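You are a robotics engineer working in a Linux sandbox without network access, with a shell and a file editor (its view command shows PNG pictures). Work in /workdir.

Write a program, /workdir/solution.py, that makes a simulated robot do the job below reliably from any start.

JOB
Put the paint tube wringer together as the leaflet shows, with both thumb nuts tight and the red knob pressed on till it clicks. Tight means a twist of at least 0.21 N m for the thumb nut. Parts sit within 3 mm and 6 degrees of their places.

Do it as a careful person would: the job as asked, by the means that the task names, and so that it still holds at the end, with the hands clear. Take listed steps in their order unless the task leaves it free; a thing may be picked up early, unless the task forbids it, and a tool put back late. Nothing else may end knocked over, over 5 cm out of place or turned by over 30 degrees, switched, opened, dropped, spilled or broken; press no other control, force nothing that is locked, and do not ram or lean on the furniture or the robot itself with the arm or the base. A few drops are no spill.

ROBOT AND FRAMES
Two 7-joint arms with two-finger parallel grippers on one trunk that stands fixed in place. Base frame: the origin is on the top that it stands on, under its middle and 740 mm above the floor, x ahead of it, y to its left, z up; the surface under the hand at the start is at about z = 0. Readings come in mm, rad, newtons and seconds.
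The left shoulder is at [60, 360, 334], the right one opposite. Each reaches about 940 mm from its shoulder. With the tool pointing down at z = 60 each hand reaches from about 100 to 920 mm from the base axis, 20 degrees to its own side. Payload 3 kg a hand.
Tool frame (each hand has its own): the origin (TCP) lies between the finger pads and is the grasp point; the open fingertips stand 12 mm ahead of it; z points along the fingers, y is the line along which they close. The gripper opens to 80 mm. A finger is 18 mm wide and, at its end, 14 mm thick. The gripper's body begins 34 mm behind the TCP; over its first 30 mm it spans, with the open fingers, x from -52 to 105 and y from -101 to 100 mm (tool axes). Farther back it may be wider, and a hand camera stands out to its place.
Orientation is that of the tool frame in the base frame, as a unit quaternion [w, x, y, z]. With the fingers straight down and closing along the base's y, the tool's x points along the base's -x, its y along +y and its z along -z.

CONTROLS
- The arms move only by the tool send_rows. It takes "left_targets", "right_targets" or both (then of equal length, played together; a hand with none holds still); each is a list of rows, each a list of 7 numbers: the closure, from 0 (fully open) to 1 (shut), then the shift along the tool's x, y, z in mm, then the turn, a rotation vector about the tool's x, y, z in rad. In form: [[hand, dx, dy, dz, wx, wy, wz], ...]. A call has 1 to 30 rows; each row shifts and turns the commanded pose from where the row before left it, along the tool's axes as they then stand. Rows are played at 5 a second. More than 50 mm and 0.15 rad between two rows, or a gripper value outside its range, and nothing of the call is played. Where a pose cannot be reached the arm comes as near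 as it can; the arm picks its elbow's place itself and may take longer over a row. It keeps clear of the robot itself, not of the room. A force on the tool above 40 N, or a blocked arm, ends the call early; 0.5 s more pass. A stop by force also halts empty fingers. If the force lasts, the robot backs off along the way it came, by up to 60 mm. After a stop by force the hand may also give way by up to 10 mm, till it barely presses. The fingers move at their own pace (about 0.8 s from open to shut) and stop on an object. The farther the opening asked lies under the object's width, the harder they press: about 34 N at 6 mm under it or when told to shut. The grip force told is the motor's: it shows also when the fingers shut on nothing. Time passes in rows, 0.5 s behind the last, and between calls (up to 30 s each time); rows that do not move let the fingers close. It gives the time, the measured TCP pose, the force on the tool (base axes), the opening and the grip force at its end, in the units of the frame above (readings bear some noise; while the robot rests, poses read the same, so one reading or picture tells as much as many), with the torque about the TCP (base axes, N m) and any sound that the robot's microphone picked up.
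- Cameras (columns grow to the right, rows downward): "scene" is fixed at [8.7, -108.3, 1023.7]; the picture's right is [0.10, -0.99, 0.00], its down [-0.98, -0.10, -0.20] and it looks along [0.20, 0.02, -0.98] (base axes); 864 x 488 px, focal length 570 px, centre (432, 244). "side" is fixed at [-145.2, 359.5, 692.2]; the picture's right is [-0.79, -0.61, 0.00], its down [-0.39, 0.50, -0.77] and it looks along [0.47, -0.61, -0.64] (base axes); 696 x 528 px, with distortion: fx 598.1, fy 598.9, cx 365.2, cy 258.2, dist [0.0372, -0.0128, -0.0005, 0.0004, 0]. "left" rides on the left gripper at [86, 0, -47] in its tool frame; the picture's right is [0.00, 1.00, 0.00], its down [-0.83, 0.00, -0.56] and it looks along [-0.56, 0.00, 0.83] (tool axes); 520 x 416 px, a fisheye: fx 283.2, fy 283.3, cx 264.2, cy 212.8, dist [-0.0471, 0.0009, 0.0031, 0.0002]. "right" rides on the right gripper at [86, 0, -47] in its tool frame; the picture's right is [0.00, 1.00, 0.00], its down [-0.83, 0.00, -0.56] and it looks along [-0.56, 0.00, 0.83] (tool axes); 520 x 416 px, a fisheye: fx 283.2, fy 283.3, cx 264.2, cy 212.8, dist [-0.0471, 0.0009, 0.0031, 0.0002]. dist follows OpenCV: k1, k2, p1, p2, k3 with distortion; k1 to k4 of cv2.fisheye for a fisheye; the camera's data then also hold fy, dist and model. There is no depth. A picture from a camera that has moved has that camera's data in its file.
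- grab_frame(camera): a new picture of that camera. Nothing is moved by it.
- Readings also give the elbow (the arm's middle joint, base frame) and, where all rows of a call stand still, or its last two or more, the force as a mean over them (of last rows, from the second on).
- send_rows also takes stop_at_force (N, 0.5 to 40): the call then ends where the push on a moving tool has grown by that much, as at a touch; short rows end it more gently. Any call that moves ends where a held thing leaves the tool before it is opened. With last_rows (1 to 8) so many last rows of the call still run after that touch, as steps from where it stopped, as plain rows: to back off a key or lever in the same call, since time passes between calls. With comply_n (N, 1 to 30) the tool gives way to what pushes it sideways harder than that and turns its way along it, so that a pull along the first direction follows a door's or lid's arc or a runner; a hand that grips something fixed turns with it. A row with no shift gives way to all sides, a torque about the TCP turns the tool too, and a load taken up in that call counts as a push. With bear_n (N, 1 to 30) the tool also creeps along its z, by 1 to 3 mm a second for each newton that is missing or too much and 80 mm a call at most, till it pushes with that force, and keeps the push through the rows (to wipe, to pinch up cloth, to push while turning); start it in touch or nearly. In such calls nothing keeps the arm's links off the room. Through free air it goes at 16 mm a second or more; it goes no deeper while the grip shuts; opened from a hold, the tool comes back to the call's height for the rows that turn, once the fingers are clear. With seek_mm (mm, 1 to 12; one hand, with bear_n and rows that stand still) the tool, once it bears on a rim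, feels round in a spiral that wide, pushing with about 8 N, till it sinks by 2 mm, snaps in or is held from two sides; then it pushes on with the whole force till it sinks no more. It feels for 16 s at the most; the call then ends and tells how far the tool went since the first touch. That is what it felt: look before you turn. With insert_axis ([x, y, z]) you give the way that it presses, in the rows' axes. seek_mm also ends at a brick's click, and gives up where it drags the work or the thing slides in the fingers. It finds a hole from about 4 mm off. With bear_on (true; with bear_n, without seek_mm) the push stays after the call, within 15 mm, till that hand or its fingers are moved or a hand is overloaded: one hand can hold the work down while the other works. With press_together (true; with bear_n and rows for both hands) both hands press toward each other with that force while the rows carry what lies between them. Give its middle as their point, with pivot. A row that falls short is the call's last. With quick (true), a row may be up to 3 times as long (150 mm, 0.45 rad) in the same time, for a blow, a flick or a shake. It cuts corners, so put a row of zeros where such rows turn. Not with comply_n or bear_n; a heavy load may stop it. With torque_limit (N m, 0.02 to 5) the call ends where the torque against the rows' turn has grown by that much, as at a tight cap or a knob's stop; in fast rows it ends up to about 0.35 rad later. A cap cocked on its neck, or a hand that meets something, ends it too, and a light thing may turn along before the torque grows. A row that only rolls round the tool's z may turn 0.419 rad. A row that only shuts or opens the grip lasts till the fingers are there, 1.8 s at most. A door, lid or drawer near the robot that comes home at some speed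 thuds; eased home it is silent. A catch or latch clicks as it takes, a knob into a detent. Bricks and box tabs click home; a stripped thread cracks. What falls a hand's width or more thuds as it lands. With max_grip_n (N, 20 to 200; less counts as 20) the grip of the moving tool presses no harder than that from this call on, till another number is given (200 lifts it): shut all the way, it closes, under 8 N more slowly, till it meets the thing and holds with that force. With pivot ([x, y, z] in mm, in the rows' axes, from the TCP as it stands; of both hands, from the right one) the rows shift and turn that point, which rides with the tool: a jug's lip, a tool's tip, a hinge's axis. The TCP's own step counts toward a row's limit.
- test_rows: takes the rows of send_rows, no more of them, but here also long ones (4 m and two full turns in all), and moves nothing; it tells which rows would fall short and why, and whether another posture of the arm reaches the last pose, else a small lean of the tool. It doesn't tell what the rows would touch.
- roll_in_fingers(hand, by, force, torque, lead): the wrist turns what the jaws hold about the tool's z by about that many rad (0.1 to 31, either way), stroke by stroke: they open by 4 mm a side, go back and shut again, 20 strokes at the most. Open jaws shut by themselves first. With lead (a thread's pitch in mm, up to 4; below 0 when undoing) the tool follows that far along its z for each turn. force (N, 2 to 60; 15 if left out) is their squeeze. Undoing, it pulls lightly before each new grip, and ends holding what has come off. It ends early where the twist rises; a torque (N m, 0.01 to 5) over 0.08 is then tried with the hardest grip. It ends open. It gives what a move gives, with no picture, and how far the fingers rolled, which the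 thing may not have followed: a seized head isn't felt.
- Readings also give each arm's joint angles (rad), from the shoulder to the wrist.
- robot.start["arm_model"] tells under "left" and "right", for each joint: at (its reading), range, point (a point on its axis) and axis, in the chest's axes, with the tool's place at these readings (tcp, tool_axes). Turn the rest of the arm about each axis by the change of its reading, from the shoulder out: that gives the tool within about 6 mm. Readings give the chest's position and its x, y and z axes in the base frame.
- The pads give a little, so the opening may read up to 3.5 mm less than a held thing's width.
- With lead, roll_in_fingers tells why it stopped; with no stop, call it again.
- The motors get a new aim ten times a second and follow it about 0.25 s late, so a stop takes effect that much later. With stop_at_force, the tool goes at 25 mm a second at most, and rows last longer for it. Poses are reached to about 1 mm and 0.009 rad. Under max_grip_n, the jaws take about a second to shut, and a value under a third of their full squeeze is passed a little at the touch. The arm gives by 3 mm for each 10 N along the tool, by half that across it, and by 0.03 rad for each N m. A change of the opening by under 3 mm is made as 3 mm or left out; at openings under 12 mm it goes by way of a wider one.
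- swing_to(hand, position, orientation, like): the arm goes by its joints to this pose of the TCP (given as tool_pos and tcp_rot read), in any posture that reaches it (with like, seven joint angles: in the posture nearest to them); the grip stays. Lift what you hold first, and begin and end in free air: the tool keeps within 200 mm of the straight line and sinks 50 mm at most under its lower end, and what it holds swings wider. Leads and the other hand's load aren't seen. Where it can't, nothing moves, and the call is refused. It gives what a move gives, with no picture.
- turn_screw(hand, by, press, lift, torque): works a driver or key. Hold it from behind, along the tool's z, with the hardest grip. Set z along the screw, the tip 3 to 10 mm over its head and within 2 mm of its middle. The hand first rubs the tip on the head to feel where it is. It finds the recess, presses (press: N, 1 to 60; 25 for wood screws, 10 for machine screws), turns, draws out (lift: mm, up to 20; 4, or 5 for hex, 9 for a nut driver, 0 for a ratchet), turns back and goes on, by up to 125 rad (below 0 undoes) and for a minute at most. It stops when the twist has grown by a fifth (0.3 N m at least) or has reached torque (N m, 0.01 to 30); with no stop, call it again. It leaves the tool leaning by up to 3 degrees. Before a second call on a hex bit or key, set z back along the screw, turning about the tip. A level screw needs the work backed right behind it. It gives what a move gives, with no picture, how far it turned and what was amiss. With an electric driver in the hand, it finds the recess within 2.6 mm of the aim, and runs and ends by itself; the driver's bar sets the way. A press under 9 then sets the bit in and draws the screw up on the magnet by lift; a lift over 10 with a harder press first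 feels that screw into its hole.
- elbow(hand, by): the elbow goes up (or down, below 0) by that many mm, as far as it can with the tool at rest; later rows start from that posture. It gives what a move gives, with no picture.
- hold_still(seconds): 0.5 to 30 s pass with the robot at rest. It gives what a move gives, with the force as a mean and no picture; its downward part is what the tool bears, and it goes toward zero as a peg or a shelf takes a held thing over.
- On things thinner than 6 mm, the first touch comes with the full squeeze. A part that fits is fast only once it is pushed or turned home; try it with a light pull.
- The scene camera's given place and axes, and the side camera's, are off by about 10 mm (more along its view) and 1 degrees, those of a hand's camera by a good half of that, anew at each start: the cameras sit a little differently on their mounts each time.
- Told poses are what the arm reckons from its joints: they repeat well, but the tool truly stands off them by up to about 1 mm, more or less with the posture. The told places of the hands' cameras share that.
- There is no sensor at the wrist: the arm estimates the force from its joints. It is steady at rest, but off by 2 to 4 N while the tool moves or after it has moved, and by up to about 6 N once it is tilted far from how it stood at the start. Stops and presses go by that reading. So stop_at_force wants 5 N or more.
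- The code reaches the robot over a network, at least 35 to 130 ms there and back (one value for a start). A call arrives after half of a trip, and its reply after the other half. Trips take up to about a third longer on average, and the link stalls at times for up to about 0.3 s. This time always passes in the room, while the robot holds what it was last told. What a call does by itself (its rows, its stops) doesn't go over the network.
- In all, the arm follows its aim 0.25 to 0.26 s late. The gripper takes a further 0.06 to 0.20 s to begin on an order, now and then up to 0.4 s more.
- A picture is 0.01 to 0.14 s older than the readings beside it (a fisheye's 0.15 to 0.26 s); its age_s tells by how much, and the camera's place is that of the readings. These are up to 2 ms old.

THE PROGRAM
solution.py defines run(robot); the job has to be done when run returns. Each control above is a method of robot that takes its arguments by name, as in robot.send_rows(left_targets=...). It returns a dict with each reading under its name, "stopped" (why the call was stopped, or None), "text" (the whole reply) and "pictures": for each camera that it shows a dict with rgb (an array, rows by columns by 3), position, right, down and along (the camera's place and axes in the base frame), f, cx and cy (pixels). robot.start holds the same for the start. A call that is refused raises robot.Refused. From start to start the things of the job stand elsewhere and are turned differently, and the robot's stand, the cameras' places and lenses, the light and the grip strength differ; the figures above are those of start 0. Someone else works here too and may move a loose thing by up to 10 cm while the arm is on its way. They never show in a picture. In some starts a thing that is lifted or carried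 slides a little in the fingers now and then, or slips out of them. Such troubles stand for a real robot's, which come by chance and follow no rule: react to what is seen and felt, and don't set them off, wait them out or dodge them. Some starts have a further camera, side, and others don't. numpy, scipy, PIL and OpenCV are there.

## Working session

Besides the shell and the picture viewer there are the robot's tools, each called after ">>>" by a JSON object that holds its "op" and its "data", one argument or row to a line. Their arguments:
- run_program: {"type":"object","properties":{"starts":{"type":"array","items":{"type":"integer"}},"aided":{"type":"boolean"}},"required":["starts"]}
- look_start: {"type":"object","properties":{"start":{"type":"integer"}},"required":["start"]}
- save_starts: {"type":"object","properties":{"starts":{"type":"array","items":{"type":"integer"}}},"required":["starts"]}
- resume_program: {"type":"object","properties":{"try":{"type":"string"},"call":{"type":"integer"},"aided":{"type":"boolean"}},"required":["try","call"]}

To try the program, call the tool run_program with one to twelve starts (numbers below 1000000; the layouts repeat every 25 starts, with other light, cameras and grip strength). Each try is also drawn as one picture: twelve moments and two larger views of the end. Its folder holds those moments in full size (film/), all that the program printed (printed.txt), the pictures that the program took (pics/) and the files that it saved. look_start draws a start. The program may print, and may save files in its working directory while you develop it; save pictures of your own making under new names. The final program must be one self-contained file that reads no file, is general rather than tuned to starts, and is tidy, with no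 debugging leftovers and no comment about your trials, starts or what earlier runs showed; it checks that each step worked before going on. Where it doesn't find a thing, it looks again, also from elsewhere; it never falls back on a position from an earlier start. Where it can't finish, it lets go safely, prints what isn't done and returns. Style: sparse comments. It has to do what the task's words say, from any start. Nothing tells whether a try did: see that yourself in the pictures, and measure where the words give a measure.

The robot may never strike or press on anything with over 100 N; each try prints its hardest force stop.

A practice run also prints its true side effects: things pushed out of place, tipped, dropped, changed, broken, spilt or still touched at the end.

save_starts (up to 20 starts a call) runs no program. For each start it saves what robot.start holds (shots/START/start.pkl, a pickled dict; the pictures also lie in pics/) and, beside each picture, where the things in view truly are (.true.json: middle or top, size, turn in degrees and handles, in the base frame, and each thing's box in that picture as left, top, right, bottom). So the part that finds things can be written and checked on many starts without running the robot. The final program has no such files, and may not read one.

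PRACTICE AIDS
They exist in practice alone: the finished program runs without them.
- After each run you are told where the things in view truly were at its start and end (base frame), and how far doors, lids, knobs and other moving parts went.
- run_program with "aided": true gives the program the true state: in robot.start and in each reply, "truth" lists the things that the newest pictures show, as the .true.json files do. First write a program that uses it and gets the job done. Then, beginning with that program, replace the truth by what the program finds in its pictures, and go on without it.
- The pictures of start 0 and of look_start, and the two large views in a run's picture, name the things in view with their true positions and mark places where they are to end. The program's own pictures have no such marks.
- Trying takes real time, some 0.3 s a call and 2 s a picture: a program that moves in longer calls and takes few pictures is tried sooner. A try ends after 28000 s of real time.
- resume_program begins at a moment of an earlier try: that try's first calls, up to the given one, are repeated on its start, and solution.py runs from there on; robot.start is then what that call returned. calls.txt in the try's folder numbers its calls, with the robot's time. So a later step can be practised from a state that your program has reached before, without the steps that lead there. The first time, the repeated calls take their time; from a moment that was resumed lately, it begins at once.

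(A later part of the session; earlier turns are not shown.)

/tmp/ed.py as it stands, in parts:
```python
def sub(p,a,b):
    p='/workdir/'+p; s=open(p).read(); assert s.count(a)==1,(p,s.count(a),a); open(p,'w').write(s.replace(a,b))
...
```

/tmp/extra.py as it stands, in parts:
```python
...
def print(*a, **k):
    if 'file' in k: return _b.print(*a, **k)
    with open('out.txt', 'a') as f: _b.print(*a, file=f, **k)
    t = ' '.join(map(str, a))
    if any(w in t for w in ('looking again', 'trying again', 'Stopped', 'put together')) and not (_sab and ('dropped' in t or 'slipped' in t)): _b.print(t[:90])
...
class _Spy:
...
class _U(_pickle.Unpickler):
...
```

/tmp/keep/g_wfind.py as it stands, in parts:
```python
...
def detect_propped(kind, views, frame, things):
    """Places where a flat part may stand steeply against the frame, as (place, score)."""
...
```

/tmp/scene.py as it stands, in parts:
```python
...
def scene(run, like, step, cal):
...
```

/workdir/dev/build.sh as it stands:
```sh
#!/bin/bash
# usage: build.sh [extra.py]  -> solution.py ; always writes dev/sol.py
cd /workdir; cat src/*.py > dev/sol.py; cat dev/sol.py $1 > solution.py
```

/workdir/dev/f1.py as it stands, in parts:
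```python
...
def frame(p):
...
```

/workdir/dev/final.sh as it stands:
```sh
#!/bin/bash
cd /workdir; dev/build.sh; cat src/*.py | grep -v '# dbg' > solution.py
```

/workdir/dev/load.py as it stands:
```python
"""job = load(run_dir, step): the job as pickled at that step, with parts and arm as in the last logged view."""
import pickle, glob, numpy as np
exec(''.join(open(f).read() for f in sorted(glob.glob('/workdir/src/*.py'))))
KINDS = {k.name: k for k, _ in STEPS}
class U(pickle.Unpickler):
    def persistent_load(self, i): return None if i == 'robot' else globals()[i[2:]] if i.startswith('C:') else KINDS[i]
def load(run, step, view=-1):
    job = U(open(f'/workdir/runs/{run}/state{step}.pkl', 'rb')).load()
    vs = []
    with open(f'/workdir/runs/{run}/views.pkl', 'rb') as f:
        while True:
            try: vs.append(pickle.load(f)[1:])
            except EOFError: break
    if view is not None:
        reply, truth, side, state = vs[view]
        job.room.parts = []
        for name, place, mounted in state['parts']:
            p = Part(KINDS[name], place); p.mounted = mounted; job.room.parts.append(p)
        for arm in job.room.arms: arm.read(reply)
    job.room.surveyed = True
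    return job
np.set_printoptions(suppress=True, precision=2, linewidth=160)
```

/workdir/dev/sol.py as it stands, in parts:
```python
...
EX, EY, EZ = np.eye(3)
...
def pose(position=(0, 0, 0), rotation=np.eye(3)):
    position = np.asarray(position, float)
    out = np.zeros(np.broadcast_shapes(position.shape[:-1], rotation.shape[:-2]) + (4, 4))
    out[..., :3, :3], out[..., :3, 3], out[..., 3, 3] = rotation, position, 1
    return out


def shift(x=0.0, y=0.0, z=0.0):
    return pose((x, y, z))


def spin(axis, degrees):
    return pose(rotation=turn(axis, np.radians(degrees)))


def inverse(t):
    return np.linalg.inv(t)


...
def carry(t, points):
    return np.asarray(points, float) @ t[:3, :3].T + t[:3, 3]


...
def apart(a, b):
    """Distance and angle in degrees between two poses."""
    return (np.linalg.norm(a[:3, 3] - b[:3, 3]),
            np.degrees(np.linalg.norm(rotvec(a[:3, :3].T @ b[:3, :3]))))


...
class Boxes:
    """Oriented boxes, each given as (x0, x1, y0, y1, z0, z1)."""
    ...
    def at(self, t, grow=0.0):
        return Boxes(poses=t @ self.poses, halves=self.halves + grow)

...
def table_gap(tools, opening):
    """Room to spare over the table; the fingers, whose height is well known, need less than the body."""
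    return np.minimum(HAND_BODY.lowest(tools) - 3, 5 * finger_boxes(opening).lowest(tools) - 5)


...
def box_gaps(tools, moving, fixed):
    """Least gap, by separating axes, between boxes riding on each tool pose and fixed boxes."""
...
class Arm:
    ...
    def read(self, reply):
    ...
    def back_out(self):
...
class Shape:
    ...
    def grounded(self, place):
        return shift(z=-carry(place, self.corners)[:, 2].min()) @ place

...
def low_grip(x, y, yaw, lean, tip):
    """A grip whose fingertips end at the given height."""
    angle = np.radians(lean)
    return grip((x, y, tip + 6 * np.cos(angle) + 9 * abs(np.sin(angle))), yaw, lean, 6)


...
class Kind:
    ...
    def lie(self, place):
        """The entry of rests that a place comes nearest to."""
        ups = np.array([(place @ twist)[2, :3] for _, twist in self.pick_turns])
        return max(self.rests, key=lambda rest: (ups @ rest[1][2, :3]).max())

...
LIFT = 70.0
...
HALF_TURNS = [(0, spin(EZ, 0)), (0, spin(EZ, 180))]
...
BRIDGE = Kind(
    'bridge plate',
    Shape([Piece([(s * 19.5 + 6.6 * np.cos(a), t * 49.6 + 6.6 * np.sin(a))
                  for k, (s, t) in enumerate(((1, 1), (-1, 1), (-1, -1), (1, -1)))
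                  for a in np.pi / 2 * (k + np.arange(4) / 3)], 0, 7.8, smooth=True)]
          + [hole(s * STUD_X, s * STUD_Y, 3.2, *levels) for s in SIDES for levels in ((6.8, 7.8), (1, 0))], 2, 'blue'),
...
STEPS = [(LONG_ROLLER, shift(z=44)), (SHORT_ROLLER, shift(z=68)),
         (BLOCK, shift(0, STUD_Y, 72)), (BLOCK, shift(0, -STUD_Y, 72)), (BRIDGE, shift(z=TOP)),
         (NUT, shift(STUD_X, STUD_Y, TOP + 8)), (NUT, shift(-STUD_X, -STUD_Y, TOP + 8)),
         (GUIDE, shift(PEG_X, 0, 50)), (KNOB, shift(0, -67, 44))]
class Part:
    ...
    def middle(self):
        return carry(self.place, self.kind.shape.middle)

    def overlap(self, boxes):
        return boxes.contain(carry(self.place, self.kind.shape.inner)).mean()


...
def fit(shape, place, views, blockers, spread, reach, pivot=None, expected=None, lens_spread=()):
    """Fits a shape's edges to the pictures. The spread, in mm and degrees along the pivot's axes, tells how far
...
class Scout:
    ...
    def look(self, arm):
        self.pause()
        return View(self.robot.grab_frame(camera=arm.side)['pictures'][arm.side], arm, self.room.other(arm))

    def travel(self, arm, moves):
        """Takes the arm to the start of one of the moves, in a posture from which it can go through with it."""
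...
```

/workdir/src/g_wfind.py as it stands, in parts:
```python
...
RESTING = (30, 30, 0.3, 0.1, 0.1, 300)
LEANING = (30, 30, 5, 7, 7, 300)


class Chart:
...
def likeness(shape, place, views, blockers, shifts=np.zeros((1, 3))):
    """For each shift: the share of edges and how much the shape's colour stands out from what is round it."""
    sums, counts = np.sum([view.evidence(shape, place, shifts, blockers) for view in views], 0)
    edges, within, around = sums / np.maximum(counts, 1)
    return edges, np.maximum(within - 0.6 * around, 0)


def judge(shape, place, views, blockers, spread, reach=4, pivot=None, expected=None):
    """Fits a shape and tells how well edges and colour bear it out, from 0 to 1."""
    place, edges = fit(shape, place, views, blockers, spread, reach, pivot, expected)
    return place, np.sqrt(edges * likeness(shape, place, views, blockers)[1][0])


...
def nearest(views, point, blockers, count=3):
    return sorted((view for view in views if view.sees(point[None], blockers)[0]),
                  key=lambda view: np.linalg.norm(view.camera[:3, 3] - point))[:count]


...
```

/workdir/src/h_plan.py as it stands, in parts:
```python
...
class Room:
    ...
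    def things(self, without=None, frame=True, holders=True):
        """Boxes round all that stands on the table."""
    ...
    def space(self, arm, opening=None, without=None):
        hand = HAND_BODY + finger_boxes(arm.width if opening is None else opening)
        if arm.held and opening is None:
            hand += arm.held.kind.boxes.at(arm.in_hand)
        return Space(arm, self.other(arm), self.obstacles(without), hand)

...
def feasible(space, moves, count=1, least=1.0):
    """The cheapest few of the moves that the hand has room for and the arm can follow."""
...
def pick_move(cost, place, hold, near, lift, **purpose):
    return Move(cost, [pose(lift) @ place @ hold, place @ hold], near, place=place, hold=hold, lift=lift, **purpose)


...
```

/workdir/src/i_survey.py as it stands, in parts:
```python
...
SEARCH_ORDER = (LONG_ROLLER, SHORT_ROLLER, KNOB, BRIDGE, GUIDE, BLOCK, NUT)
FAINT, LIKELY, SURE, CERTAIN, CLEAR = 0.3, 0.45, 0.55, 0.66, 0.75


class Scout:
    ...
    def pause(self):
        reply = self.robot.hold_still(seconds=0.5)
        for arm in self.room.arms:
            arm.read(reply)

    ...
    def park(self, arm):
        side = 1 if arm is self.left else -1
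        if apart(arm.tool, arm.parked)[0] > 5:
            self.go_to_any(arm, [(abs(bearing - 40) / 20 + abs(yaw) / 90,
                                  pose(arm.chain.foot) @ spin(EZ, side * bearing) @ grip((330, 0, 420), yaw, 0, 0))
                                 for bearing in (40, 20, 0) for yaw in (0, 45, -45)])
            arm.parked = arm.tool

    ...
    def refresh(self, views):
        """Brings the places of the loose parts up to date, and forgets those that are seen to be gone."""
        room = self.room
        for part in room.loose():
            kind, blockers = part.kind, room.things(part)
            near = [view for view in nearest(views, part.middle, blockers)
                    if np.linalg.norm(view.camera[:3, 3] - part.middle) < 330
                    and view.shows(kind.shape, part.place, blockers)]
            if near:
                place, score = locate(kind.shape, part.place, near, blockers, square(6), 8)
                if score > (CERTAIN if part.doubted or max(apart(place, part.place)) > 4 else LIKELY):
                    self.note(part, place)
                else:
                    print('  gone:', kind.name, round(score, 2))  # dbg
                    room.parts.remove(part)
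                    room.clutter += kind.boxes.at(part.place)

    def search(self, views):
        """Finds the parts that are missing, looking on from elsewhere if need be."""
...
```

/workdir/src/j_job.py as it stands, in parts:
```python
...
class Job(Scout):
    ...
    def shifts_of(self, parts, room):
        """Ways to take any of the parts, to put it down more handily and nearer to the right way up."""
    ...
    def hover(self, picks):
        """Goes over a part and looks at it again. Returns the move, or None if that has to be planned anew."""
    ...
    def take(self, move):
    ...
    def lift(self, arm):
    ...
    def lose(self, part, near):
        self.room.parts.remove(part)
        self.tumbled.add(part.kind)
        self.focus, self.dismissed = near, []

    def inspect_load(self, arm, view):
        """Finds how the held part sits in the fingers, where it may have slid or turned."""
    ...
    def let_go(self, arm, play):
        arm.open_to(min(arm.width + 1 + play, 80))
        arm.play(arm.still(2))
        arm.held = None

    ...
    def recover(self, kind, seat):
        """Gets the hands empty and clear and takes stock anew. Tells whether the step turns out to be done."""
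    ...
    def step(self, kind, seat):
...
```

View /tmp/sheet.png

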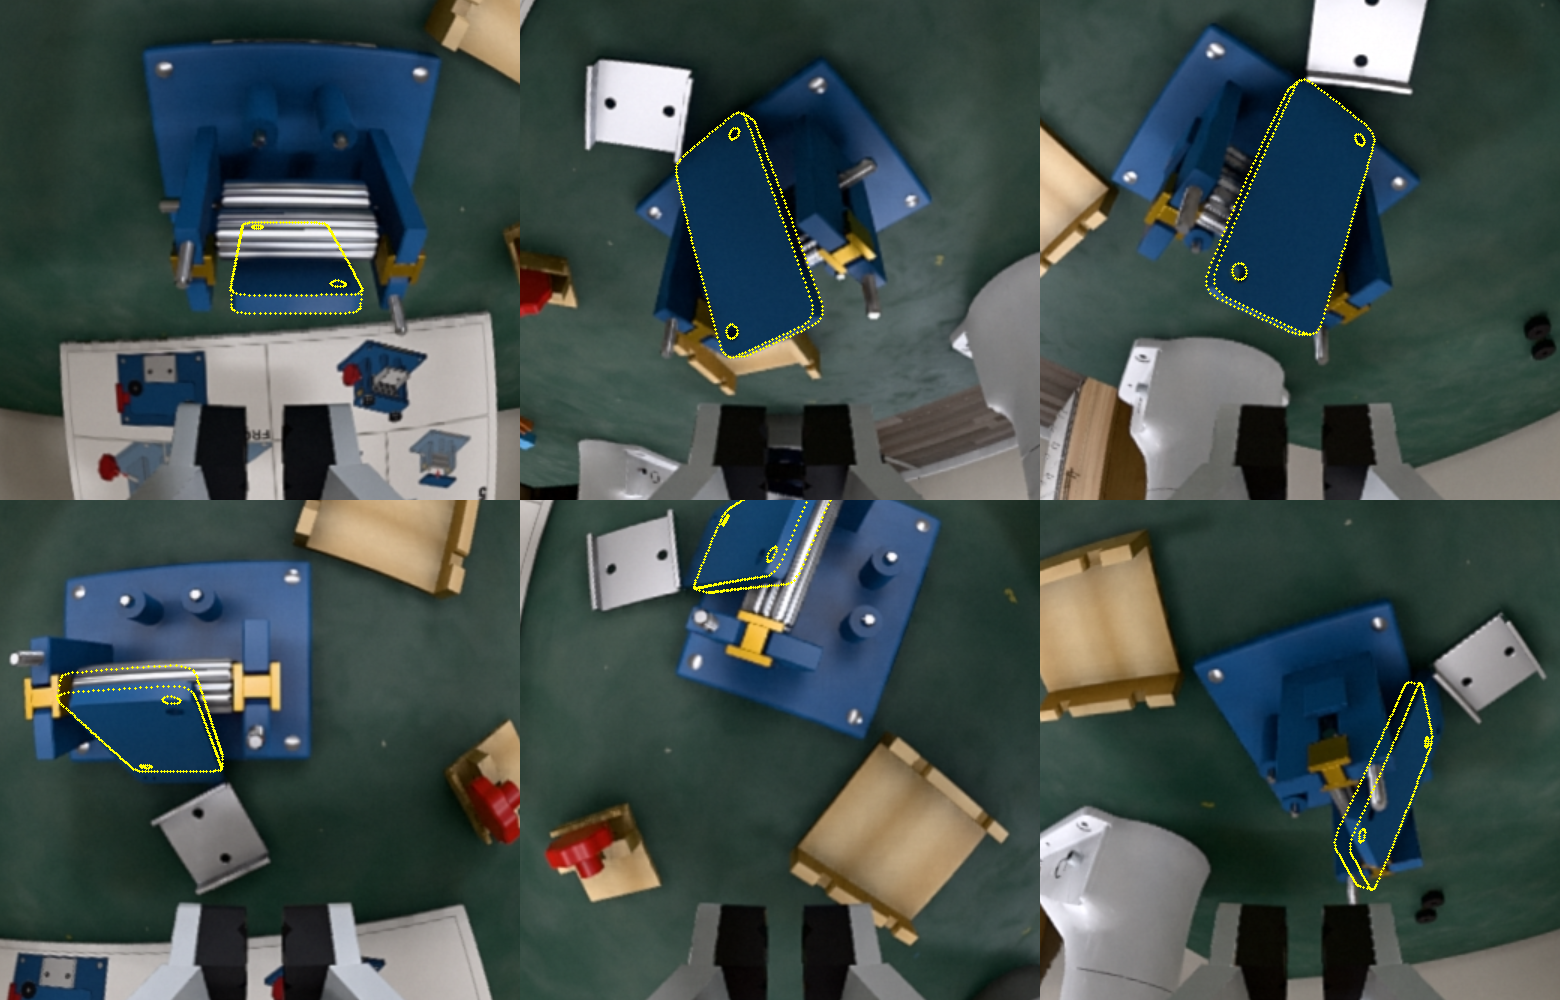

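```bash
cd /workdir; cp /tmp/keep/i_survey.py /tmp/keep/g_wfind.py src/; python3 - <<'E'
s=open('src/g_wfind.py').read()
i=s.index('def detect_propped')
new='''def detect_propped(kind, views, frame, things):
    """Places where a flat part may stand steeply against the frame, as (place, score)."""
    shape, grid, tries = kind.shape, np.mgrid[-72:73:4, -50:51:3, :1].reshape(3, -1).T, []
    views = nearest(views, carry(frame, (0, 0, 120)), things)
    for yaw, tilt in product(range(0, 360, 10), range(40, 83, 6)) if views else ():
        axes = frame @ spin(EZ, yaw)
        place, shifts = axes @ shift(0, -60, 4) @ shape.grounded(spin(EX, tilt)), grid @ axes[:3, :3].T
        gaps = box_gaps(pose(shifts) @ place, kind.boxes, things)
        shifts = shifts[(gaps > -8) & (gaps < 2)]
        if len(shifts):
            scores = np.prod(likeness(shape, place, views, Boxes(), shifts), 0)
            tries.append((scores.max(), pose(shifts[scores.argmax()]) @ place))
    over = shift(*shape.middle) @ spin(EY, 180) @ shift(*-shape.middle)
    rough = [fit(shape, place @ side, views, things, LEANING, 10)[0]
             for _, place in sorted(tries, key=lambda result: -result[0])[:8] for side in (np.eye(4), over)]
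    return [judge(shape, place, views, things, LEANING) for place in rough]


'''
open('src/g_wfind.py','w').write(s[:i]+new)
E
cat > /tmp/t7.py <<'E'
exec(open('/tmp/scene.py').read())
job,view=scene('066_start7918','061_start6018',4,[8,9,10,11]); room=job.room
job.park=lambda arm:None
room.parts=[p for p in room.parts if p.kind is not BRIDGE]
for ids in ((112,113,114),(109,110,111),(132,133,134),(149,150,151),(163,164,165),(192,193,194)):
    t=time.time(); f=detect_propped(BRIDGE,[view(i) for i in ids],room.frame,room.things())
    print(ids,round(time.time()-t),[(round(float(s),2),carry(p,BRIDGE.shape.middle).round().tolist(),p[:3,2].round(2).tolist()) for p,s in sorted(f,key=lambda x:-x[1])[:3]],flush=True)
    best,score=max(f,key=lambda x:x[1])
    if score>0.66:
        part=Part(BRIDGE,best); print('   overlap',part.overlap(room.things()), 'stage', BRIDGE.lie(best)[0]); room.parts.append(part)
        ms=job.shifts_of([part],room); print('   ',[(m.arm.side,round(float(m.cost),1),m.path[1][:3,3].round(),m.path[1][:3,2].round(2),m.rest[2,:3].round()) for m in ms[:2]])
        room.parts.remove(part)
E
python3 /tmp/t7.py; grep -n "left the tool" -B3 -A25 runs/066_start7918/calls.txt | cut -c1-170 | head -90; head -5 runs/066_start7918/calls.txt | cut -c1-200
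```

```text
right camera fitted, share 0.74 0 [-0.44  5.86  3.59 -0.    0.01  0.  ] [ 310.3 -250.3    0.3] 0.18
(112, 113, 114) 19 [(0.86, [331.0, -252.0, 62.0], [0.89, -0.0, 0.46]), (0.86, [331.0, -252.0, 62.0], [0.89, -0.0, 0.46]), (0.86, [331.0, -252.0, 62.0], [0.89, -0.0, 0.46])]
   overlap 0.0 stage 1
    [('right', 28.5, array([ 357., -252.,   39.]), array([-0.52,  0.  , -0.86]), array([0., 0., 1.])), ('right', 29.7, array([ 353., -252.,   38.]), array([-0.37,  0.  , -0.93]), array([0., 0., 1.]))]
(109, 110, 111) 17 [(0.8, [331.0, -252.0, 62.0], [0.89, 0.0, 0.46]), (0.8, [331.0, -252.0, 62.0], [0.89, 0.0, 0.46]), (0.8, [331.0, -252.0, 62.0], [0.89, 0.0, 0.46])]
   overlap 0.0 stage 1
    [('right', 28.9, array([ 355., -252.,   42.]), array([-0.54, -0.  , -0.84]), array([0., 0., 1.])), ('right', 29.2, array([ 354., -252.,   37.]), array([-0.39, -0.03, -0.92]), array([0., 0., 1.]))]
(132, 133, 134) 18 [(0.53, [312.0, -186.0, 63.0], [0.01, 1.0, 0.08]), (0.5, [337.0, -235.0, 59.0], [-0.81, -0.47, -0.34]), (0.5, [312.0, -185.0, 58.0], [-0.01, -1.0, -0.08])]
(149, 150, 151) 18 [(0.53, [313.0, -188.0, 56.0], [-0.12, -0.99, -0.11]), (0.48, [311.0, -188.0, 60.0], [0.11, 0.99, 0.12]), (0.47, [312.0, -187.0, 60.0], [0.01, -1.0, -0.08])]
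(163, 164, 165) 18 [(0.86, [349.0, -256.0, 46.0], [0.77, 0.0, 0.64]), (0.8, [349.0, -256.0, 46.0], [-0.77, -0.0, -0.64]), (0.47, [311.0, -186.0, 62.0], [0.01, 1.0, 0.09])]
   overlap 0.0 stage 1
    [('right', 23.9, array([ 354., -256.,   48.]), array([-0.22, -0.  , -0.97]), array([0., 0., 1.])), ('right', 24.1, array([ 354., -256.,   49.]), array([-0.27, -0.01, -0.96]), array([0., 0., 1.]))]
(192, 193, 194) 18 [(0.53, [339.0, -247.0, 59.0], [-0.87, 0.46, -0.18]), (0.53, [310.0, -187.0, 56.0], [0.01, -1.0, -0.07]), (0.52, [339.0, -247.0, 59.0], [0.87, -0.46, 0.17])]
1 1.0 s send_rows
2 1.9 s send_rows
3 3.0 s swing_to
4 4.4 s swing_to
5 6.6 s swing_to
```

```bash
cd /workdir; python3 - <<'E'
import sys; sys.path.insert(0,'/tmp')
from ed import sub
sub('src/g_wfind.py', "np.mgrid[-72:73:4, -50:51:3, :1]", "np.mgrid[-72:73:3, -50:51:2, :1]")
sub('src/g_wfind.py', "range(40, 83, 6)", "range(42, 83, 5)")
sub('src/g_wfind.py', "[:8] for side", "[:10] for side")
sub('src/g_wfind.py', "    return [judge(shape, place, views, things, LEANING) for place in rough]\n", "    return [found for found in (judge(shape, place, views, things, LEANING) for place in rough) if found[1] > SURE]\n")
sub('src/i_survey.py', "FAINT, LIKELY, SURE, CERTAIN, CLEAR = 0.3, 0.45, 0.55, 0.66, 0.75\n", "")
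sub('src/g_wfind.py', "LEANING = (30, 30, 5, 7, 7, 300)\n", "LEANING = (30, 30, 5, 7, 7, 300)\nFAINT, LIKELY, SURE, CERTAIN, CLEAR = 0.3, 0.45, 0.55, 0.66, 0.75\n")
sub('src/i_survey.py', """                    room.clutter += kind.boxes.at(part.place)
""", """                    room.clutter += kind.boxes.at(part.place)
                    self.dismissed.append((kind, part.middle))
""")
E
ls runs/066_start7918/pics | grep -E "(right|left).png" | sort -n | sed -n '100,118p' | tr '\n' ' '; grep -c . runs/066_start7918/calls.txt; awk '/grab_frame/{n++; if(n>=102&&n<=112) print n-1,$0}' runs/066_start7918/calls.txt; ls runs/066_start7918/pics | head -8; grep -n "def grounded" -A4 src/*.py
```

```text
669_right.png 684_right.png 687_right.png 691_right.png 698_right.png 701_right.png 705_right.png 711_right.png 715_right.png 728_right.png 735_right.png 738_right.png 741_right.png 748_right.png 756_right.png 759_right.png 762_right.png 765_right.png 772_right.png 1292
101 644 1147.5 s grab_frame
102 647 1150.9 s grab_frame
103 651 1156.0 s grab_frame
104 656 1192.4 s grab_frame
105 660 1198.3 s grab_frame
106 673 1216.2 s grab_frame
107 680 1225.1 s grab_frame
108 683 1230.8 s grab_frame
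109 686 1234.5 s grab_frame
110 693 1244.0 s grab_frame
111 700 1253.4 s grab_frame
000_left.json
000_left.png
000_right.json
000_right.png
000_scene.json
000_scene.png
000_side.json
000_side.png
src/e_shapes.py:83:    def grounded(self, place):
src/e_shapes.py-84-        return shift(z=-carry(place, self.corners)[:, 2].min()) @ place
src/e_shapes.py-85-
src/e_shapes.py-86-    def colourless(self):
src/e_shapes.py-87-        shape = copy.copy(self)
```

```bash
cd /workdir; python3 - <<'E'
import sys; sys.path.insert(0,'/tmp')
from ed import sub
sub('src/i_survey.py', """                    self.dismissed.append((kind, part.middle))
""", "")
E
sed -n 652,682p runs/066_start7918/calls.txt | tr '\n' ';'; cat > /tmp/t12.py <<'E'
exec(open('/tmp/scene.py').read())
job,view=scene('066_start7918','061_start6018',4,[8,9,10,11]); room=job.room
del job.views_of
for p in room.parts:
    if p.mounted: p.place = room.frame @ min((s for k,s in STEPS if k is p.kind), key=lambda s: apart(room.frame@s,p.place)[0])
    print(p.kind.name,p.mounted,p.middle.round()); p.doubted=False
job.left.calibrated=False
class Spy: pass
job.robot=job.left.robot=job.right.robot=Spy()
class P(pickle.Pickler):
    def persistent_id(self,o):
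        return o.name if isinstance(o,Kind) else 'robot' if isinstance(o,Spy) else 'C:'+o.__name__ if isinstance(o,type) and globals().get(o.__name__) is o and o.__module__=='__main__' else None
P(open('/workdir/runs/066_start7918/state4.pkl','wb')).dump(job)
E
python3 /tmp/t12.py
cat > dev/r_prop.py <<'E'

def run(robot):
    np.set_printoptions(suppress=True)
    spy = _Spy(robot); spy.n = 673
    with open('/workdir/runs/066_start7918/state4.pkl', 'rb') as f:
        u = _U(f); u.spy = spy; job = u.load()
    job.pause()
    for arm in job.room.arms: arm.closure = 1 - arm.width / 80; arm.way_out = []; arm.held = None
    job.lose(next(p for p in job.room.parts if p.kind is BRIDGE), job.room.frame[:3, 3])
    try:
        job.recover(*STEPS[4])
        job.step(*STEPS[4])
    except Stuck as e: print('Stopped', e)
    job.park(job.right)
E
cat dev/r_log.py dev/r_prop.py > /tmp/extra.py; dev/build.sh /tmp/extra.py
```

```text
652 1187.4 s send_rows;653 1191.3 s swing_to;654 1191.3 s test_rows;655 1192.4 s hold_still;656 1192.4 s grab_frame;657 1193.7 s send_rows;658 1197.2 s send_rows;659 1198.3 s hold_still;660 1198.3 s grab_frame;661 1199.4 s send_rows;662 1201.1 s send_rows;663 1202.1 s send_rows;664 1205.6 s send_rows;665 1207.1 s swing_to;666 1208.5 s swing_to;667 1210.0 s swing_to;668 1211.6 s swing_to;669 1212.7 s hold_still;670 1214.1 s send_rows;671 1215.1 s send_rows;672 1216.1 s hold_still;673 1216.2 s grab_frame;674 1217.6 s swing_to;675 1219.2 s swing_to;676 1221.5 s swing_to;677 1222.9 s swing_to;678 1224.0 s swing_to;679 1225.1 s hold_still;680 1225.1 s grab_frame;681 1229.7 s swing_to;682 1230.7 s hold_still;right camera fitted, share 0.74 0 [-0.44  5.86  3.59 -0.    0.01  0.  ] [ 310.3 -250.3    0.3] 0.18
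long roller True [ 310. -260.   44.]
short roller True [ 310. -250.   68.]
red knob False [378. -55.  29.]
bridge plate False [ 360. -398.    4.]
tube guide False [ 397. -236.    8.]
brass block True [ 310. -205.   81.]
brass block True [ 311. -295.   81.]
thumb nut False [ 332. -549.    7.]
thumb nut False [ 319. -601.    7.]
```

>>> {"op": "resume_program", "data": {
  "try": "066_start7918",
  "call": 673,
  "aided": true
}}

```text
start 7918: the program ran to its end; ended at 1668 s after 194 calls; force stops 0; side effects: none; picture: runs/070_start7918/film.png
truly, at the start (base frame, mm): long axle roller middle [216.0, -140.0, 24.0], turned -17.0 degrees; short axle roller middle [165.0, -115.0, 24.0], turned -17.0 degrees; brass pressure block middle [170.0, -562.0, 9.0], turned 50.0 degrees; brass pressure block middle [107.0, -251.0, 9.0], turned 176.0 degrees; bridge plate middle [359.0, -397.0, 4.0], turned -60.0 degrees; tube guide middle [396.0, -235.0, 8.0], turned 36.0 degrees; thumb nut middle [319.0, -600.0, 8.0], turned -151.0 degrees; thumb nut middle [332.0, -549.0, 8.0], turned -174.0 degrees; red hand knob middle [378.0, -55.0, 29.0], turned 127.0 degrees; wringer leaflet middle [585.0, -253.0, 133.0], turned -83.0 degrees; wheel chock middle [370.0, -45.0, 12.0], turned -53.0 degrees
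truly, at the end (base frame, mm): long axle roller middle [310.0, -259.0, 44.0], turned 0.0 degrees; short axle roller middle [310.0, -251.0, 68.0], turned 0.0 degrees; brass pressure block middle [310.0, -204.0, 81.0], turned 90.0 degrees; brass pressure block middle [327.0, 53.0, 9.0], turned 63.0 degrees; bridge plate middle [310.0, -250.0, 95.0], turned -91.0 degrees; tube guide middle [396.0, -235.0, 8.0], turned 36.0 degrees; thumb nut middle [319.0, -600.0, 8.0], turned -151.0 degrees; thumb nut middle [332.0, -549.0, 8.0], turned -174.0 degrees; red hand knob middle [378.0, -55.0, 29.0], turned 127.0 degrees; pink mold half middle [306.0, 508.0, 13.0], turned -87.0 degrees; mold board middle [310.0, 680.0, 45.0], turned -90.0 degrees; blue mold half middle [216.0, 508.0, 10.0], turned -87.0 degrees; pressure plate middle [399.0, 455.0, 5.0], turned -92.0 degrees; wooden wedge middle [255.0, 428.0, 8.0], turned -87.0 degrees
the right arm was stopped: stopped (right hand): the held thing left the tool; the command
the bridge plate slipped out of the fingers; looking again
the right arm was stopped: stopped (right hand): the held thing left the tool; the command
the bridge plate slipped out of the fingers; looking again
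```

```bash
cd /workdir; cat runs/070_start7918/out.txt | cut -c1-300
```

```text
[recover call 674] #0   seated: 0.41 1 [ 0.2 -2.   2.3] 0.5
#1 #2 #3   seated: 0.39 4 [-0.4 -0.6 -2.6] 6.5
#4 #5 #6 bridge plate [(0.97, 354.0, -399.0), (0.91, 354.0, -399.0), (0.46, 499.0, -173.0)]
#7 #8 #9   examined [0.93, 0.24, 0.88]
[step 4 call 728 cpu 77] bridge plate right direct 4.5 at 1356.0
#10   above: 0.98 [ 0.44 -0.01  0.05 -0.    0.   -0.  ]
#11   down: 0.94 [-0.36 -0.16  0.76 -0.    0.    0.  ]
the right arm was stopped: stopped (right hand): the held thing left the tool; the commanded pose is now the measured one; trying again
the bridge plate slipped out of the fingers; looking again
[recover call 746] #12 #13 #14 bridge plate [(0.85, 352.0, -397.0), (0.79, 352.0, -397.0), (0.58, 517.0, -380.0)]
#15 #16 #17   examined [0.96, 0.21, 0.9]
bridge plate right direct 4.5 at 1484.6
#18   above: 0.97 [ 0.28 -0.52  0.03  0.   -0.   -0.  ]
#19   down: 0.92 [ 0.16  0.53  0.57 -0.    0.    0.  ]
the right arm was stopped: stopped (right hand): the held thing left the tool; the commanded pose is now the measured one; trying again
the bridge plate slipped out of the fingers; looking again
[recover call 798] #20 #21 #22 bridge plate [(0.76, 399.0, -332.0), (0.72, 399.0, -332.0), (0.54, 414.0, -328.0)]
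#23 #24 #25   examined [0.58, 0.28, 0.54]
  examined [0.72]
bridge plate right direct 3.3 at 1601.2
#26   above: 0.85 [ 0.86 -0.4  -0.18  0.    0.   -0.  ]
#27   down: 0.79 [-0.53  0.71 -0.31 -0.    0.01 -0.  ]
R R #28   in hand: 0.93/0.95 [-0.2  0.1  0.6] [-1.1 -0.3 -0.3]  frame: 0.95 [-1.1 -0.9 -2.2]
#29   in hand: 0.96/0.96 [-0.4 -0.1  0.5] [-2.  -0.4 -0.5]  frame: 0.97 [-0.7 -0.9 -2.1]
  in: True [-0.2 -0.   1.8] [-2.7  2.6  3.3]
  in: True [-0.1 -0.1  1.8] [-2.1  1.6  1.7]
  seek: [ 0.2 -0.   0.7] : [[1.0, 0.0, 0.0], [0.0, 1.0, -0.0001], [0.0, 0.0001, 1.0]]
#30   seated: 0.83 1 [-0.9 -0.8  0.4] 0.7
```

```bash
cd /workdir; cat > /tmp/t13.py <<'E'
exec(open('/tmp/scene.py').read())
job,view=scene('066_start7918','061_start6018',4,[8,9,10,11]); room=job.room
room.parts=[p for p in room.parts if p.kind is not BRIDGE]
best=max(detect_propped(BRIDGE,[view(i) for i in (112,113,114)],room.frame,room.things()),key=lambda x:x[1])[0]
rel=inverse(room.frame)@best; pickle.dump(rel,open('/tmp/rel.pkl','wb')); print(rel)
job=load('067_start7000',4,None); job.park=lambda a:None; room=job.room
room.parts=[p for p in room.parts if p.kind is not BRIDGE]
part=Part(BRIDGE,room.frame@rel); room.parts.append(part)
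ms=job.shifts_of([part],room); print([(m.arm.side,round(float(m.cost),1),m.path[1][:3,3].round(),m.path[1][:3,2].round(2)) for m in ms[:3]])
E
python3 /tmp/t13.py
cat > dev/r_prop.py <<'E'

def run(robot):
    np.set_printoptions(suppress=True)
    spy = _Spy(robot); spy.n = 286
    with open('/workdir/runs/067_start7000/state4.pkl', 'rb') as f:
        u = _U(f); u.spy = spy; job = u.load()
    job.pause(); room, arm = job.room, job.right
    for p in room.parts: p.doubted = False
    part = next(p for p in room.parts if p.kind is BRIDGE)
    here, part.place = part.place, room.frame @ _pickle.load(open('/tmp/rel.pkl', 'rb'))
    there = next(m for m in job.shifts_of([part], room) if m.arm is arm and (m.hold[2, 2] < 0))
    part.place = here
    picks = feasible(room.space(arm, 64, part), [pick_move(0, shift(z=0) @ here @ twist, there.hold, None, LIFT * EZ, arm=arm, part=part, width=52, opening=64, rest=there.rest) for _, twist in HALF_TURNS], 2, -5)
    move = job.hover(picks); job.take(move); job.lift(arm)
    job.travel(arm, [there]); job.inspect_load(arm, job.look(arm))
    arm.way_out.append(arm.tool)
    arm.move(there.place @ inverse(arm.in_hand), speed=20, stop_at_force=8)
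    job.let_go(arm, 8); arm.back_out()
    job.lose(part, room.frame[:3, 3])
    try:
        job.recover(*STEPS[4])
        job.step(*STEPS[4])
    except Stuck as e: print('Stopped', e)
    job.park(job.right)
E
python3 - <<'E'
import pickle
rel=pickle.load(open('/tmp/rel.pkl','rb'))
s=open('/workdir/dev/r_prop.py').read().replace("_pickle.load(open('/tmp/rel.pkl', 'rb'))", f"np.array({rel.tolist()})")
open('/workdir/dev/r_prop.py','w').write(s)
E
cat dev/r_log.py dev/r_prop.py > /tmp/extra.py; dev/build.sh /tmp/extra.py
```

```text
right camera fitted, share 0.74 0 [-0.44  5.86  3.59 -0.    0.01  0.  ] [ 310.3 -250.3    0.3] 0.18
[[ 0.   -0.47  0.88 17.36]
 [ 1.   -0.   -0.   -2.  ]
 [ 0.    0.88  0.47 59.74]
 [ 0.    0.    0.    1.  ]]
[('right', 29.8, array([ 352., -151.,   38.]), array([-0.45,  0.03, -0.89])), ('right', 31.9, array([ 353., -150.,   43.]), array([-0.62, -0.01, -0.79]))]
```

>>> {"op": "resume_program", "data": {
  "try": "067_start7000",
  "call": 286,
  "aided": true
}}

```text
start 7000: the program crashed; ended at 463 s after 15 calls; force stops 0; side effects: none; picture: runs/071_start7000/film.png
truly, at the start (base frame, mm): long axle roller middle [159.0, -7.0, 24.0], turned 14.0 degrees; short axle roller middle [103.0, -12.0, 24.0], turned 14.0 degrees; brass pressure block middle [270.0, -48.0, 9.0], turned -101.0 degrees; brass pressure block middle [119.0, -491.0, 9.0], turned -95.0 degrees; bridge plate middle [265.0, -318.0, 4.0], turned -62.0 degrees; tube guide middle [134.0, -217.0, 8.0], turned 179.0 degrees; thumb nut middle [376.0, -203.0, 8.0], turned 109.0 degrees; thumb nut middle [419.0, -491.0, 8.0], turned -48.0 degrees; red hand knob middle [397.0, -75.0, 29.0], turned 119.0 degrees; wringer leaflet middle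 [568.0, -96.0, 133.0], turned -89.0 degrees; wheel chock middle [391.0, -63.0, 12.0], turned -61.0 degrees
truly, at the end (base frame, mm): long axle roller middle [310.0, -159.0, 44.0], turned 0.0 degrees; short axle roller middle [310.0, -151.0, 68.0], turned 180.0 degrees; brass pressure block middle [310.0, -105.0, 81.0], turned -90.0 degrees; brass pressure block middle [310.0, -195.0, 81.0], turned 90.0 degrees; bridge plate middle [265.0, -318.0, 4.0], turned -62.0 degrees; tube guide middle [134.0, -217.0, 8.0], turned 179.0 degrees; thumb nut middle [376.0, -203.0, 8.0], turned 109.0 degrees; red hand knob middle [397.0, -75.0, 29.0], turned 119.0 degrees; wheel chock middle [391.0, -63.0, 12.0], turned -61.0 degrees; roller cradle middle [130.0, -5.0, 14.0], turned -75.0 degrees; wringer leaflet middle [568.0, -96.0, 133.0], turned -89.0 degrees; pink mold half middle [306.0, 608.0, 13.0], turned -87.0 degrees; wooden wedge middle [255.0, 528.0, 8.0], turned -87.0 degrees; blue mold half middle [216.0, 608.0, 10.0], turned -87.0 degrees; pressure plate middle [399.0, 555.0, 5.0], turned -92.0 degrees; wooden wedge middle [255.0, 484.0, 8.0], turned -94.0 degrees
Traceback (most recent call last):
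  File "solution.py", line 2282, in run
    move = job.hover(picks); job.take(move); job.lift(arm)
                             ~~~~~~~~^^^^^^
  File "solution.py", line 1849, in take
    arm.feel_to(place @ move.hold)
    ~~~~~~~~~~~^^^^^^^^^^^^^^^^^^^
  File "solution.py", line 496, in feel_to
    raise Failed(f'the {self.side} hand met something on its way')
<run_path>.Failed: the right hand met something on its way
```

```bash
cd /workdir; cat runs/071_start7000/out.txt | cut -c1-300
```

```text
bridge plate right shift 11.0 at 456.8
#0   above: 0.92 [ 0.63  0.21  0.19 -0.    0.    0.  ]
```

```bash
cd /workdir; python3 - <<'E'
s=open('/workdir/dev/r_prop.py').read()
a=s.index("    there = next("); b=s.index("    move = job.hover")
s=s[:a]+'''    theres = feasible(room.space(arm, 62, part), [pick_move(abs(y) / 20, part.place, low_grip(0, y, yaw, lean, 1.3), None, LIFT * EZ, rest=np.eye(4)) for y in (-20, -25, -30, -35) for yaw in (90, -90) for lean in (-40, -30, -20, 20, 30, 40)], 8)
    part.place = here
    for there in theres:
        picks = [m for m in feasible(room.space(arm, 64, part), [pick_move(0, here @ twist, there.hold, None, LIFT * EZ, arm=arm, part=part, width=52, opening=64, rest=there.rest) for _, twist in HALF_TURNS], 2) if table_gap(m.path[-1][None], 64)[0] > 1]
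        if picks: break
    print(len(theres), len(picks))
'''+s[b:]
open('/workdir/dev/r_prop.py','w').write(s)
E
cat dev/r_log.py dev/r_prop.py > /tmp/extra.py; dev/build.sh /tmp/extra.py
```

```text
(no output)
```

>>> {"op": "resume_program", "data": {
  "try": "067_start7000",
  "call": 286,
  "aided": true
}}

```text
start 7000: the program ran to its end; ended at 849 s after 202 calls; force stops 0; side effects: none; picture: runs/072_start7000/film.png
truly, at the start (base frame, mm): long axle roller middle [159.0, -7.0, 24.0], turned 14.0 degrees; short axle roller middle [103.0, -12.0, 24.0], turned 14.0 degrees; brass pressure block middle [270.0, -48.0, 9.0], turned -101.0 degrees; brass pressure block middle [119.0, -491.0, 9.0], turned -95.0 degrees; bridge plate middle [265.0, -318.0, 4.0], turned -62.0 degrees; tube guide middle [134.0, -217.0, 8.0], turned 179.0 degrees; thumb nut middle [376.0, -203.0, 8.0], turned 109.0 degrees; thumb nut middle [419.0, -491.0, 8.0], turned -48.0 degrees; red hand knob middle [397.0, -75.0, 29.0], turned 119.0 degrees; wringer leaflet middle [568.0, -96.0, 133.0], turned -89.0 degrees; wheel chock middle [391.0, -63.0, 12.0], turned -61.0 degrees
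truly, at the end (base frame, mm): long axle roller middle [310.0, -159.0, 44.0], turned 0.0 degrees; short axle roller middle [310.0, -151.0, 68.0], turned 180.0 degrees; brass pressure block middle [310.0, -195.0, 81.0], turned 90.0 degrees; bridge plate middle [311.0, -150.0, 95.0], turned -90.0 degrees; tube guide middle [134.0, -217.0, 8.0], turned 179.0 degrees; thumb nut middle [376.0, -203.0, 8.0], turned 109.0 degrees; thumb nut middle [419.0, -491.0, 8.0], turned -48.0 degrees; red hand knob middle [397.0, -75.0, 29.0], turned 119.0 degrees; pink mold half middle [306.0, 608.0, 13.0], turned -87.0 degrees; wooden wedge middle [255.0, 528.0, 8.0], turned -87.0 degrees; blue mold half middle [216.0, 608.0, 10.0], turned -87.0 degrees; pressure plate middle [399.0, 555.0, 5.0], turned -92.0 degrees; wooden wedge middle [255.0, 484.0, 8.0], turned -94.0 degrees
the bridge plate may not lie as it was put down; looking again
```

```bash
cd /workdir; cat runs/072_start7000/out.txt | cut -c1-300
```

```text
8 1
bridge plate right shift 6.0 at 445.9
#0   above: 0.99 [ 0.51 -0.06  0.16  0.    0.    0.  ]
#1   down: 0.81 [ 0.26  0.2   0.75  0.01  0.   -0.  ]
R #2   in hand: 0.85/0.86 [-0.3 -0.4  1.5] [-0.   0.3 -0. ][recover call 320] #3   seated: 0.18 1 [ 0.   0.7 14.2] 8.3
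#4 #5 #6   seated: 0.22 4 [-0.4  0.6 10.3] 8.7
#7 #8 #9 bridge plate [(0.81, 332.0, -150.0), (0.8, 333.0, -150.0), (0.8, 333.0, -150.0)]
#10 #11 #12   examined [0.0, 0.49, 0.0, 0.53, 0.42, 0.53]
  examined [0.81]
[step 4 call 367 cpu 97] bridge plate right shift 28.2 at 631.5
#13   above: 0.87 [ 0.03 -0.07 -0.25 -0.    0.01  0.01]
#14   down: 0.62 [ 0.14  0.3   0.17 -0.   -0.   -0.  ]
#15   in hand: 0.95/0.96 [ 0.1  0.6 -0.9] [ 0.4 -0.6  0. ]  put down [ 0.4  0.4 -0.2] [ 350. -348.    0.]
#16   lies: 0.92 [ 0.21  0.04  0.14  0.   -0.   -0.  ]
the bridge plate may not lie as it was put down; looking again
[recover call 402] #17 #18 #19   gone: tube guide 0.6
bridge plate [(0.95, 350.0, -349.0), (0.88, 350.0, -349.0), (0.71, 341.0, -166.0)]
#20 #21 #22   examined [0.97, 0.22, 0.92]
tube guide [(0.56, 129.0, -217.0), (0.49, 120.0, -215.0), (0.38, 78.0, -217.0)]
#23 #24 #25   examined [0.8]
bridge plate right direct 2.7 at 803.6
#26   above: 0.97 [ 0.11  0.31  0.11 -0.   -0.   -0.  ]
#27   down: 0.94 [ 0.05  0.24  0.46  0.    0.   -0.  ]
#28   in hand: 0.96/0.96 [-0.2 -0.2  0.1] [-0.1  0.1 -0.2]  frame: 0.76 [-0.1  0.   0.2]
#29   in hand: 0.98/0.98 [-0.3 -0.2 -0.1] [-0.2 -0.1 -0.2]  frame: 0.81 [0.2 0.2 0.5]
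  in: True [ 0.2 -0.6  0.2] [0.4 1.4 2.5]
#30   seated: 0.86 1 [ 0.2 -0.2  0.5] 0.2
```

```bash
cd /workdir; rm -f dev/resume.txt dev/sabotage.txt; dev/final.sh; python3 /tmp/unused.py; awk 'length>120' solution.py; python3 -m pyflakes solution.py 2>&1 | head; wc -l solution.py; grep -n "dbg\|open(\|pickle" solution.py; diff /tmp/final_v3.py solution.py; cp solution.py /tmp/final_v4.py; rm -rf /tmp/src_v4; cp -r src /tmp/src_v4
```

```text
unused def run
python3.13: No module named pyflakes
2149 solution.py
857c857,858
<         self.mounted, self.cleared, self.shifts = False, False, 0
---
>         self.mounted = self.cleared = self.doubted = False
>         self.shifts = 0
1040a1042
> FAINT, LIKELY, SURE, CERTAIN, CLEAR = 0.3, 0.45, 0.55, 0.66, 0.75
1163a1166,1183
> def detect_propped(kind, views, frame, things):
>     """Places where a flat part may stand steeply against the frame, as (place, score)."""
>     shape, grid, tries = kind.shape, np.mgrid[-72:73:3, -50:51:2, :1].reshape(3, -1).T, []
>     views = nearest(views, carry(frame, (0, 0, 120)), things)
>     for yaw, tilt in product(range(0, 360, 10), range(42, 83, 5)) if views else ():
>         axes = frame @ spin(EZ, yaw)
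>         place, shifts = axes @ shift(0, -60, 4) @ shape.grounded(spin(EX, tilt)), grid @ axes[:3, :3].T
>         gaps = box_gaps(pose(shifts) @ place, kind.boxes, things)
>         shifts = shifts[(gaps > -8) & (gaps < 2)]
>         if len(shifts):
>             scores = np.prod(likeness(shape, place, views, Boxes(), shifts), 0)
>             tries.append((scores.max(), pose(shifts[scores.argmax()]) @ place))
>     over = shift(*shape.middle) @ spin(EY, 180) @ shift(*-shape.middle)
>     rough = [fit(shape, place @ side, views, things, LEANING, 10)[0]
>              for _, place in sorted(tries, key=lambda result: -result[0])[:10] for side in (np.eye(4), over)]
>     return [found for found in (judge(shape, place, views, things, LEANING) for place in rough) if found[1] > SURE]
> 
> 
1412,1413c1432,1433
<         leads, leans = random.choice(leads, count), random.choice([0, 8, -8, 15, -15, 30, -30], count)
<         tools = pose(top + np.outer(leads, way)) @ grip((0, 0, 0), random.uniform(0, 360, count), leans, 12)
---
>         leads, slants = random.choice(leads, count), random.choice([0, 8, -8, 15, -15, 30, -30], count)
>         tools = pose(top + np.outer(leads, way)) @ grip((0, 0, 0), random.uniform(0, 360, count), slants, 12)
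1415c1435
<         costs = 3 * cost + np.abs(leans) / 15 + leads / 10
---
>         costs = 3 * cost + np.abs(slants) / 15 + leads / 10
1426d1445
< FAINT, LIKELY, SURE, CERTAIN, CLEAR = 0.3, 0.45, 0.55, 0.66, 0.75
1596c1615
<                 if score > (LIKELY if max(apart(place, part.place)) < 4 else CERTAIN):
---
>                 if score > (CERTAIN if part.doubted or max(apart(place, part.place)) > 4 else LIKELY):
1620a1640,1641
>         if kind is BRIDGE and any_rest and all(score < CLEAR for _, score in found):
>             found += [(Part(kind, place), score) for place, score in detect_propped(kind, views, room.frame, things)]
1635c1656
<                 part.place, score = self.examine(kind, point, rests, any_rest)
---
>                 part.place, score = self.examine(part, rests, any_rest)
1642c1663
<     def examine(self, kind, point, rests, may_lean):
---
>     def examine(self, part, rests, may_lean):
1644c1665
<         room, shape = self.room, kind.shape
---
>         room, kind, shape, point = self.room, part.kind, part.kind.shape, part.middle
1654,1658c1675,1681
<         if may_lean and FAINT < score < CLEAR:
<             leaning, better = best([shape.grounded(spin(axis, angle) @ rest) for (_, rest), axis, angle
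<                                     in product(kind.rests, (EX, EY), (-28, -12, 12, 28))], LEANING)
<             if better > max(CERTAIN, score + 0.1):
<                 return leaning, better
---
>         tilted = [shape.grounded(spin(axis, angle) @ rest)
>                   for (_, rest), axis, angle in product(kind.rests, (EX, EY), (-28, -12, 12, 28))]
>         for guesses in ([part.place], tilted):
>             if may_lean and FAINT < score < CLEAR:
>                 leaning, better = best(guesses, LEANING)
>                 if better > max(CERTAIN, score + 0.1):
>                     return leaning, better
1707c1730,1731
<             toll += 10 * (stage + part.shifts) + 14 * (not turning)
---
>             openness = room.things(part).distances(part.middle).min()
>             toll += 10 * (stage + part.shifts) + max(14, openness / 3) * (not turning)
1776c1800,1801
<                     if not arm.move(shift(*(end - arm.tool)[:2, 3]) @ arm.tool, speed=25, bear_n=8, stop_at_force=15):
---
>                     if not arm.move(shift(*(end - arm.tool)[:2, 3]) @ arm.tool, speed=25, stop_at_force=15,
>                                     bear_n=8, insert_axis=(-arm.tool[2, :3]).tolist()):
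1810c1835
<         place, blockers = part.place, self.room.screens(part)
---
>         place, blockers, part.doubted = part.place, self.room.screens(part), True
1826c1851
<         arm.held, arm.held_width = part, arm.width
---
>         arm.held, arm.held_width, part.doubted = part, arm.width, False
2085,2086c2110,2111
<         troubled, searches_left = False, 3
<         for _ in range(20):
---
>         troubled, searches_left = False, 4
>         for _ in range(26):
```

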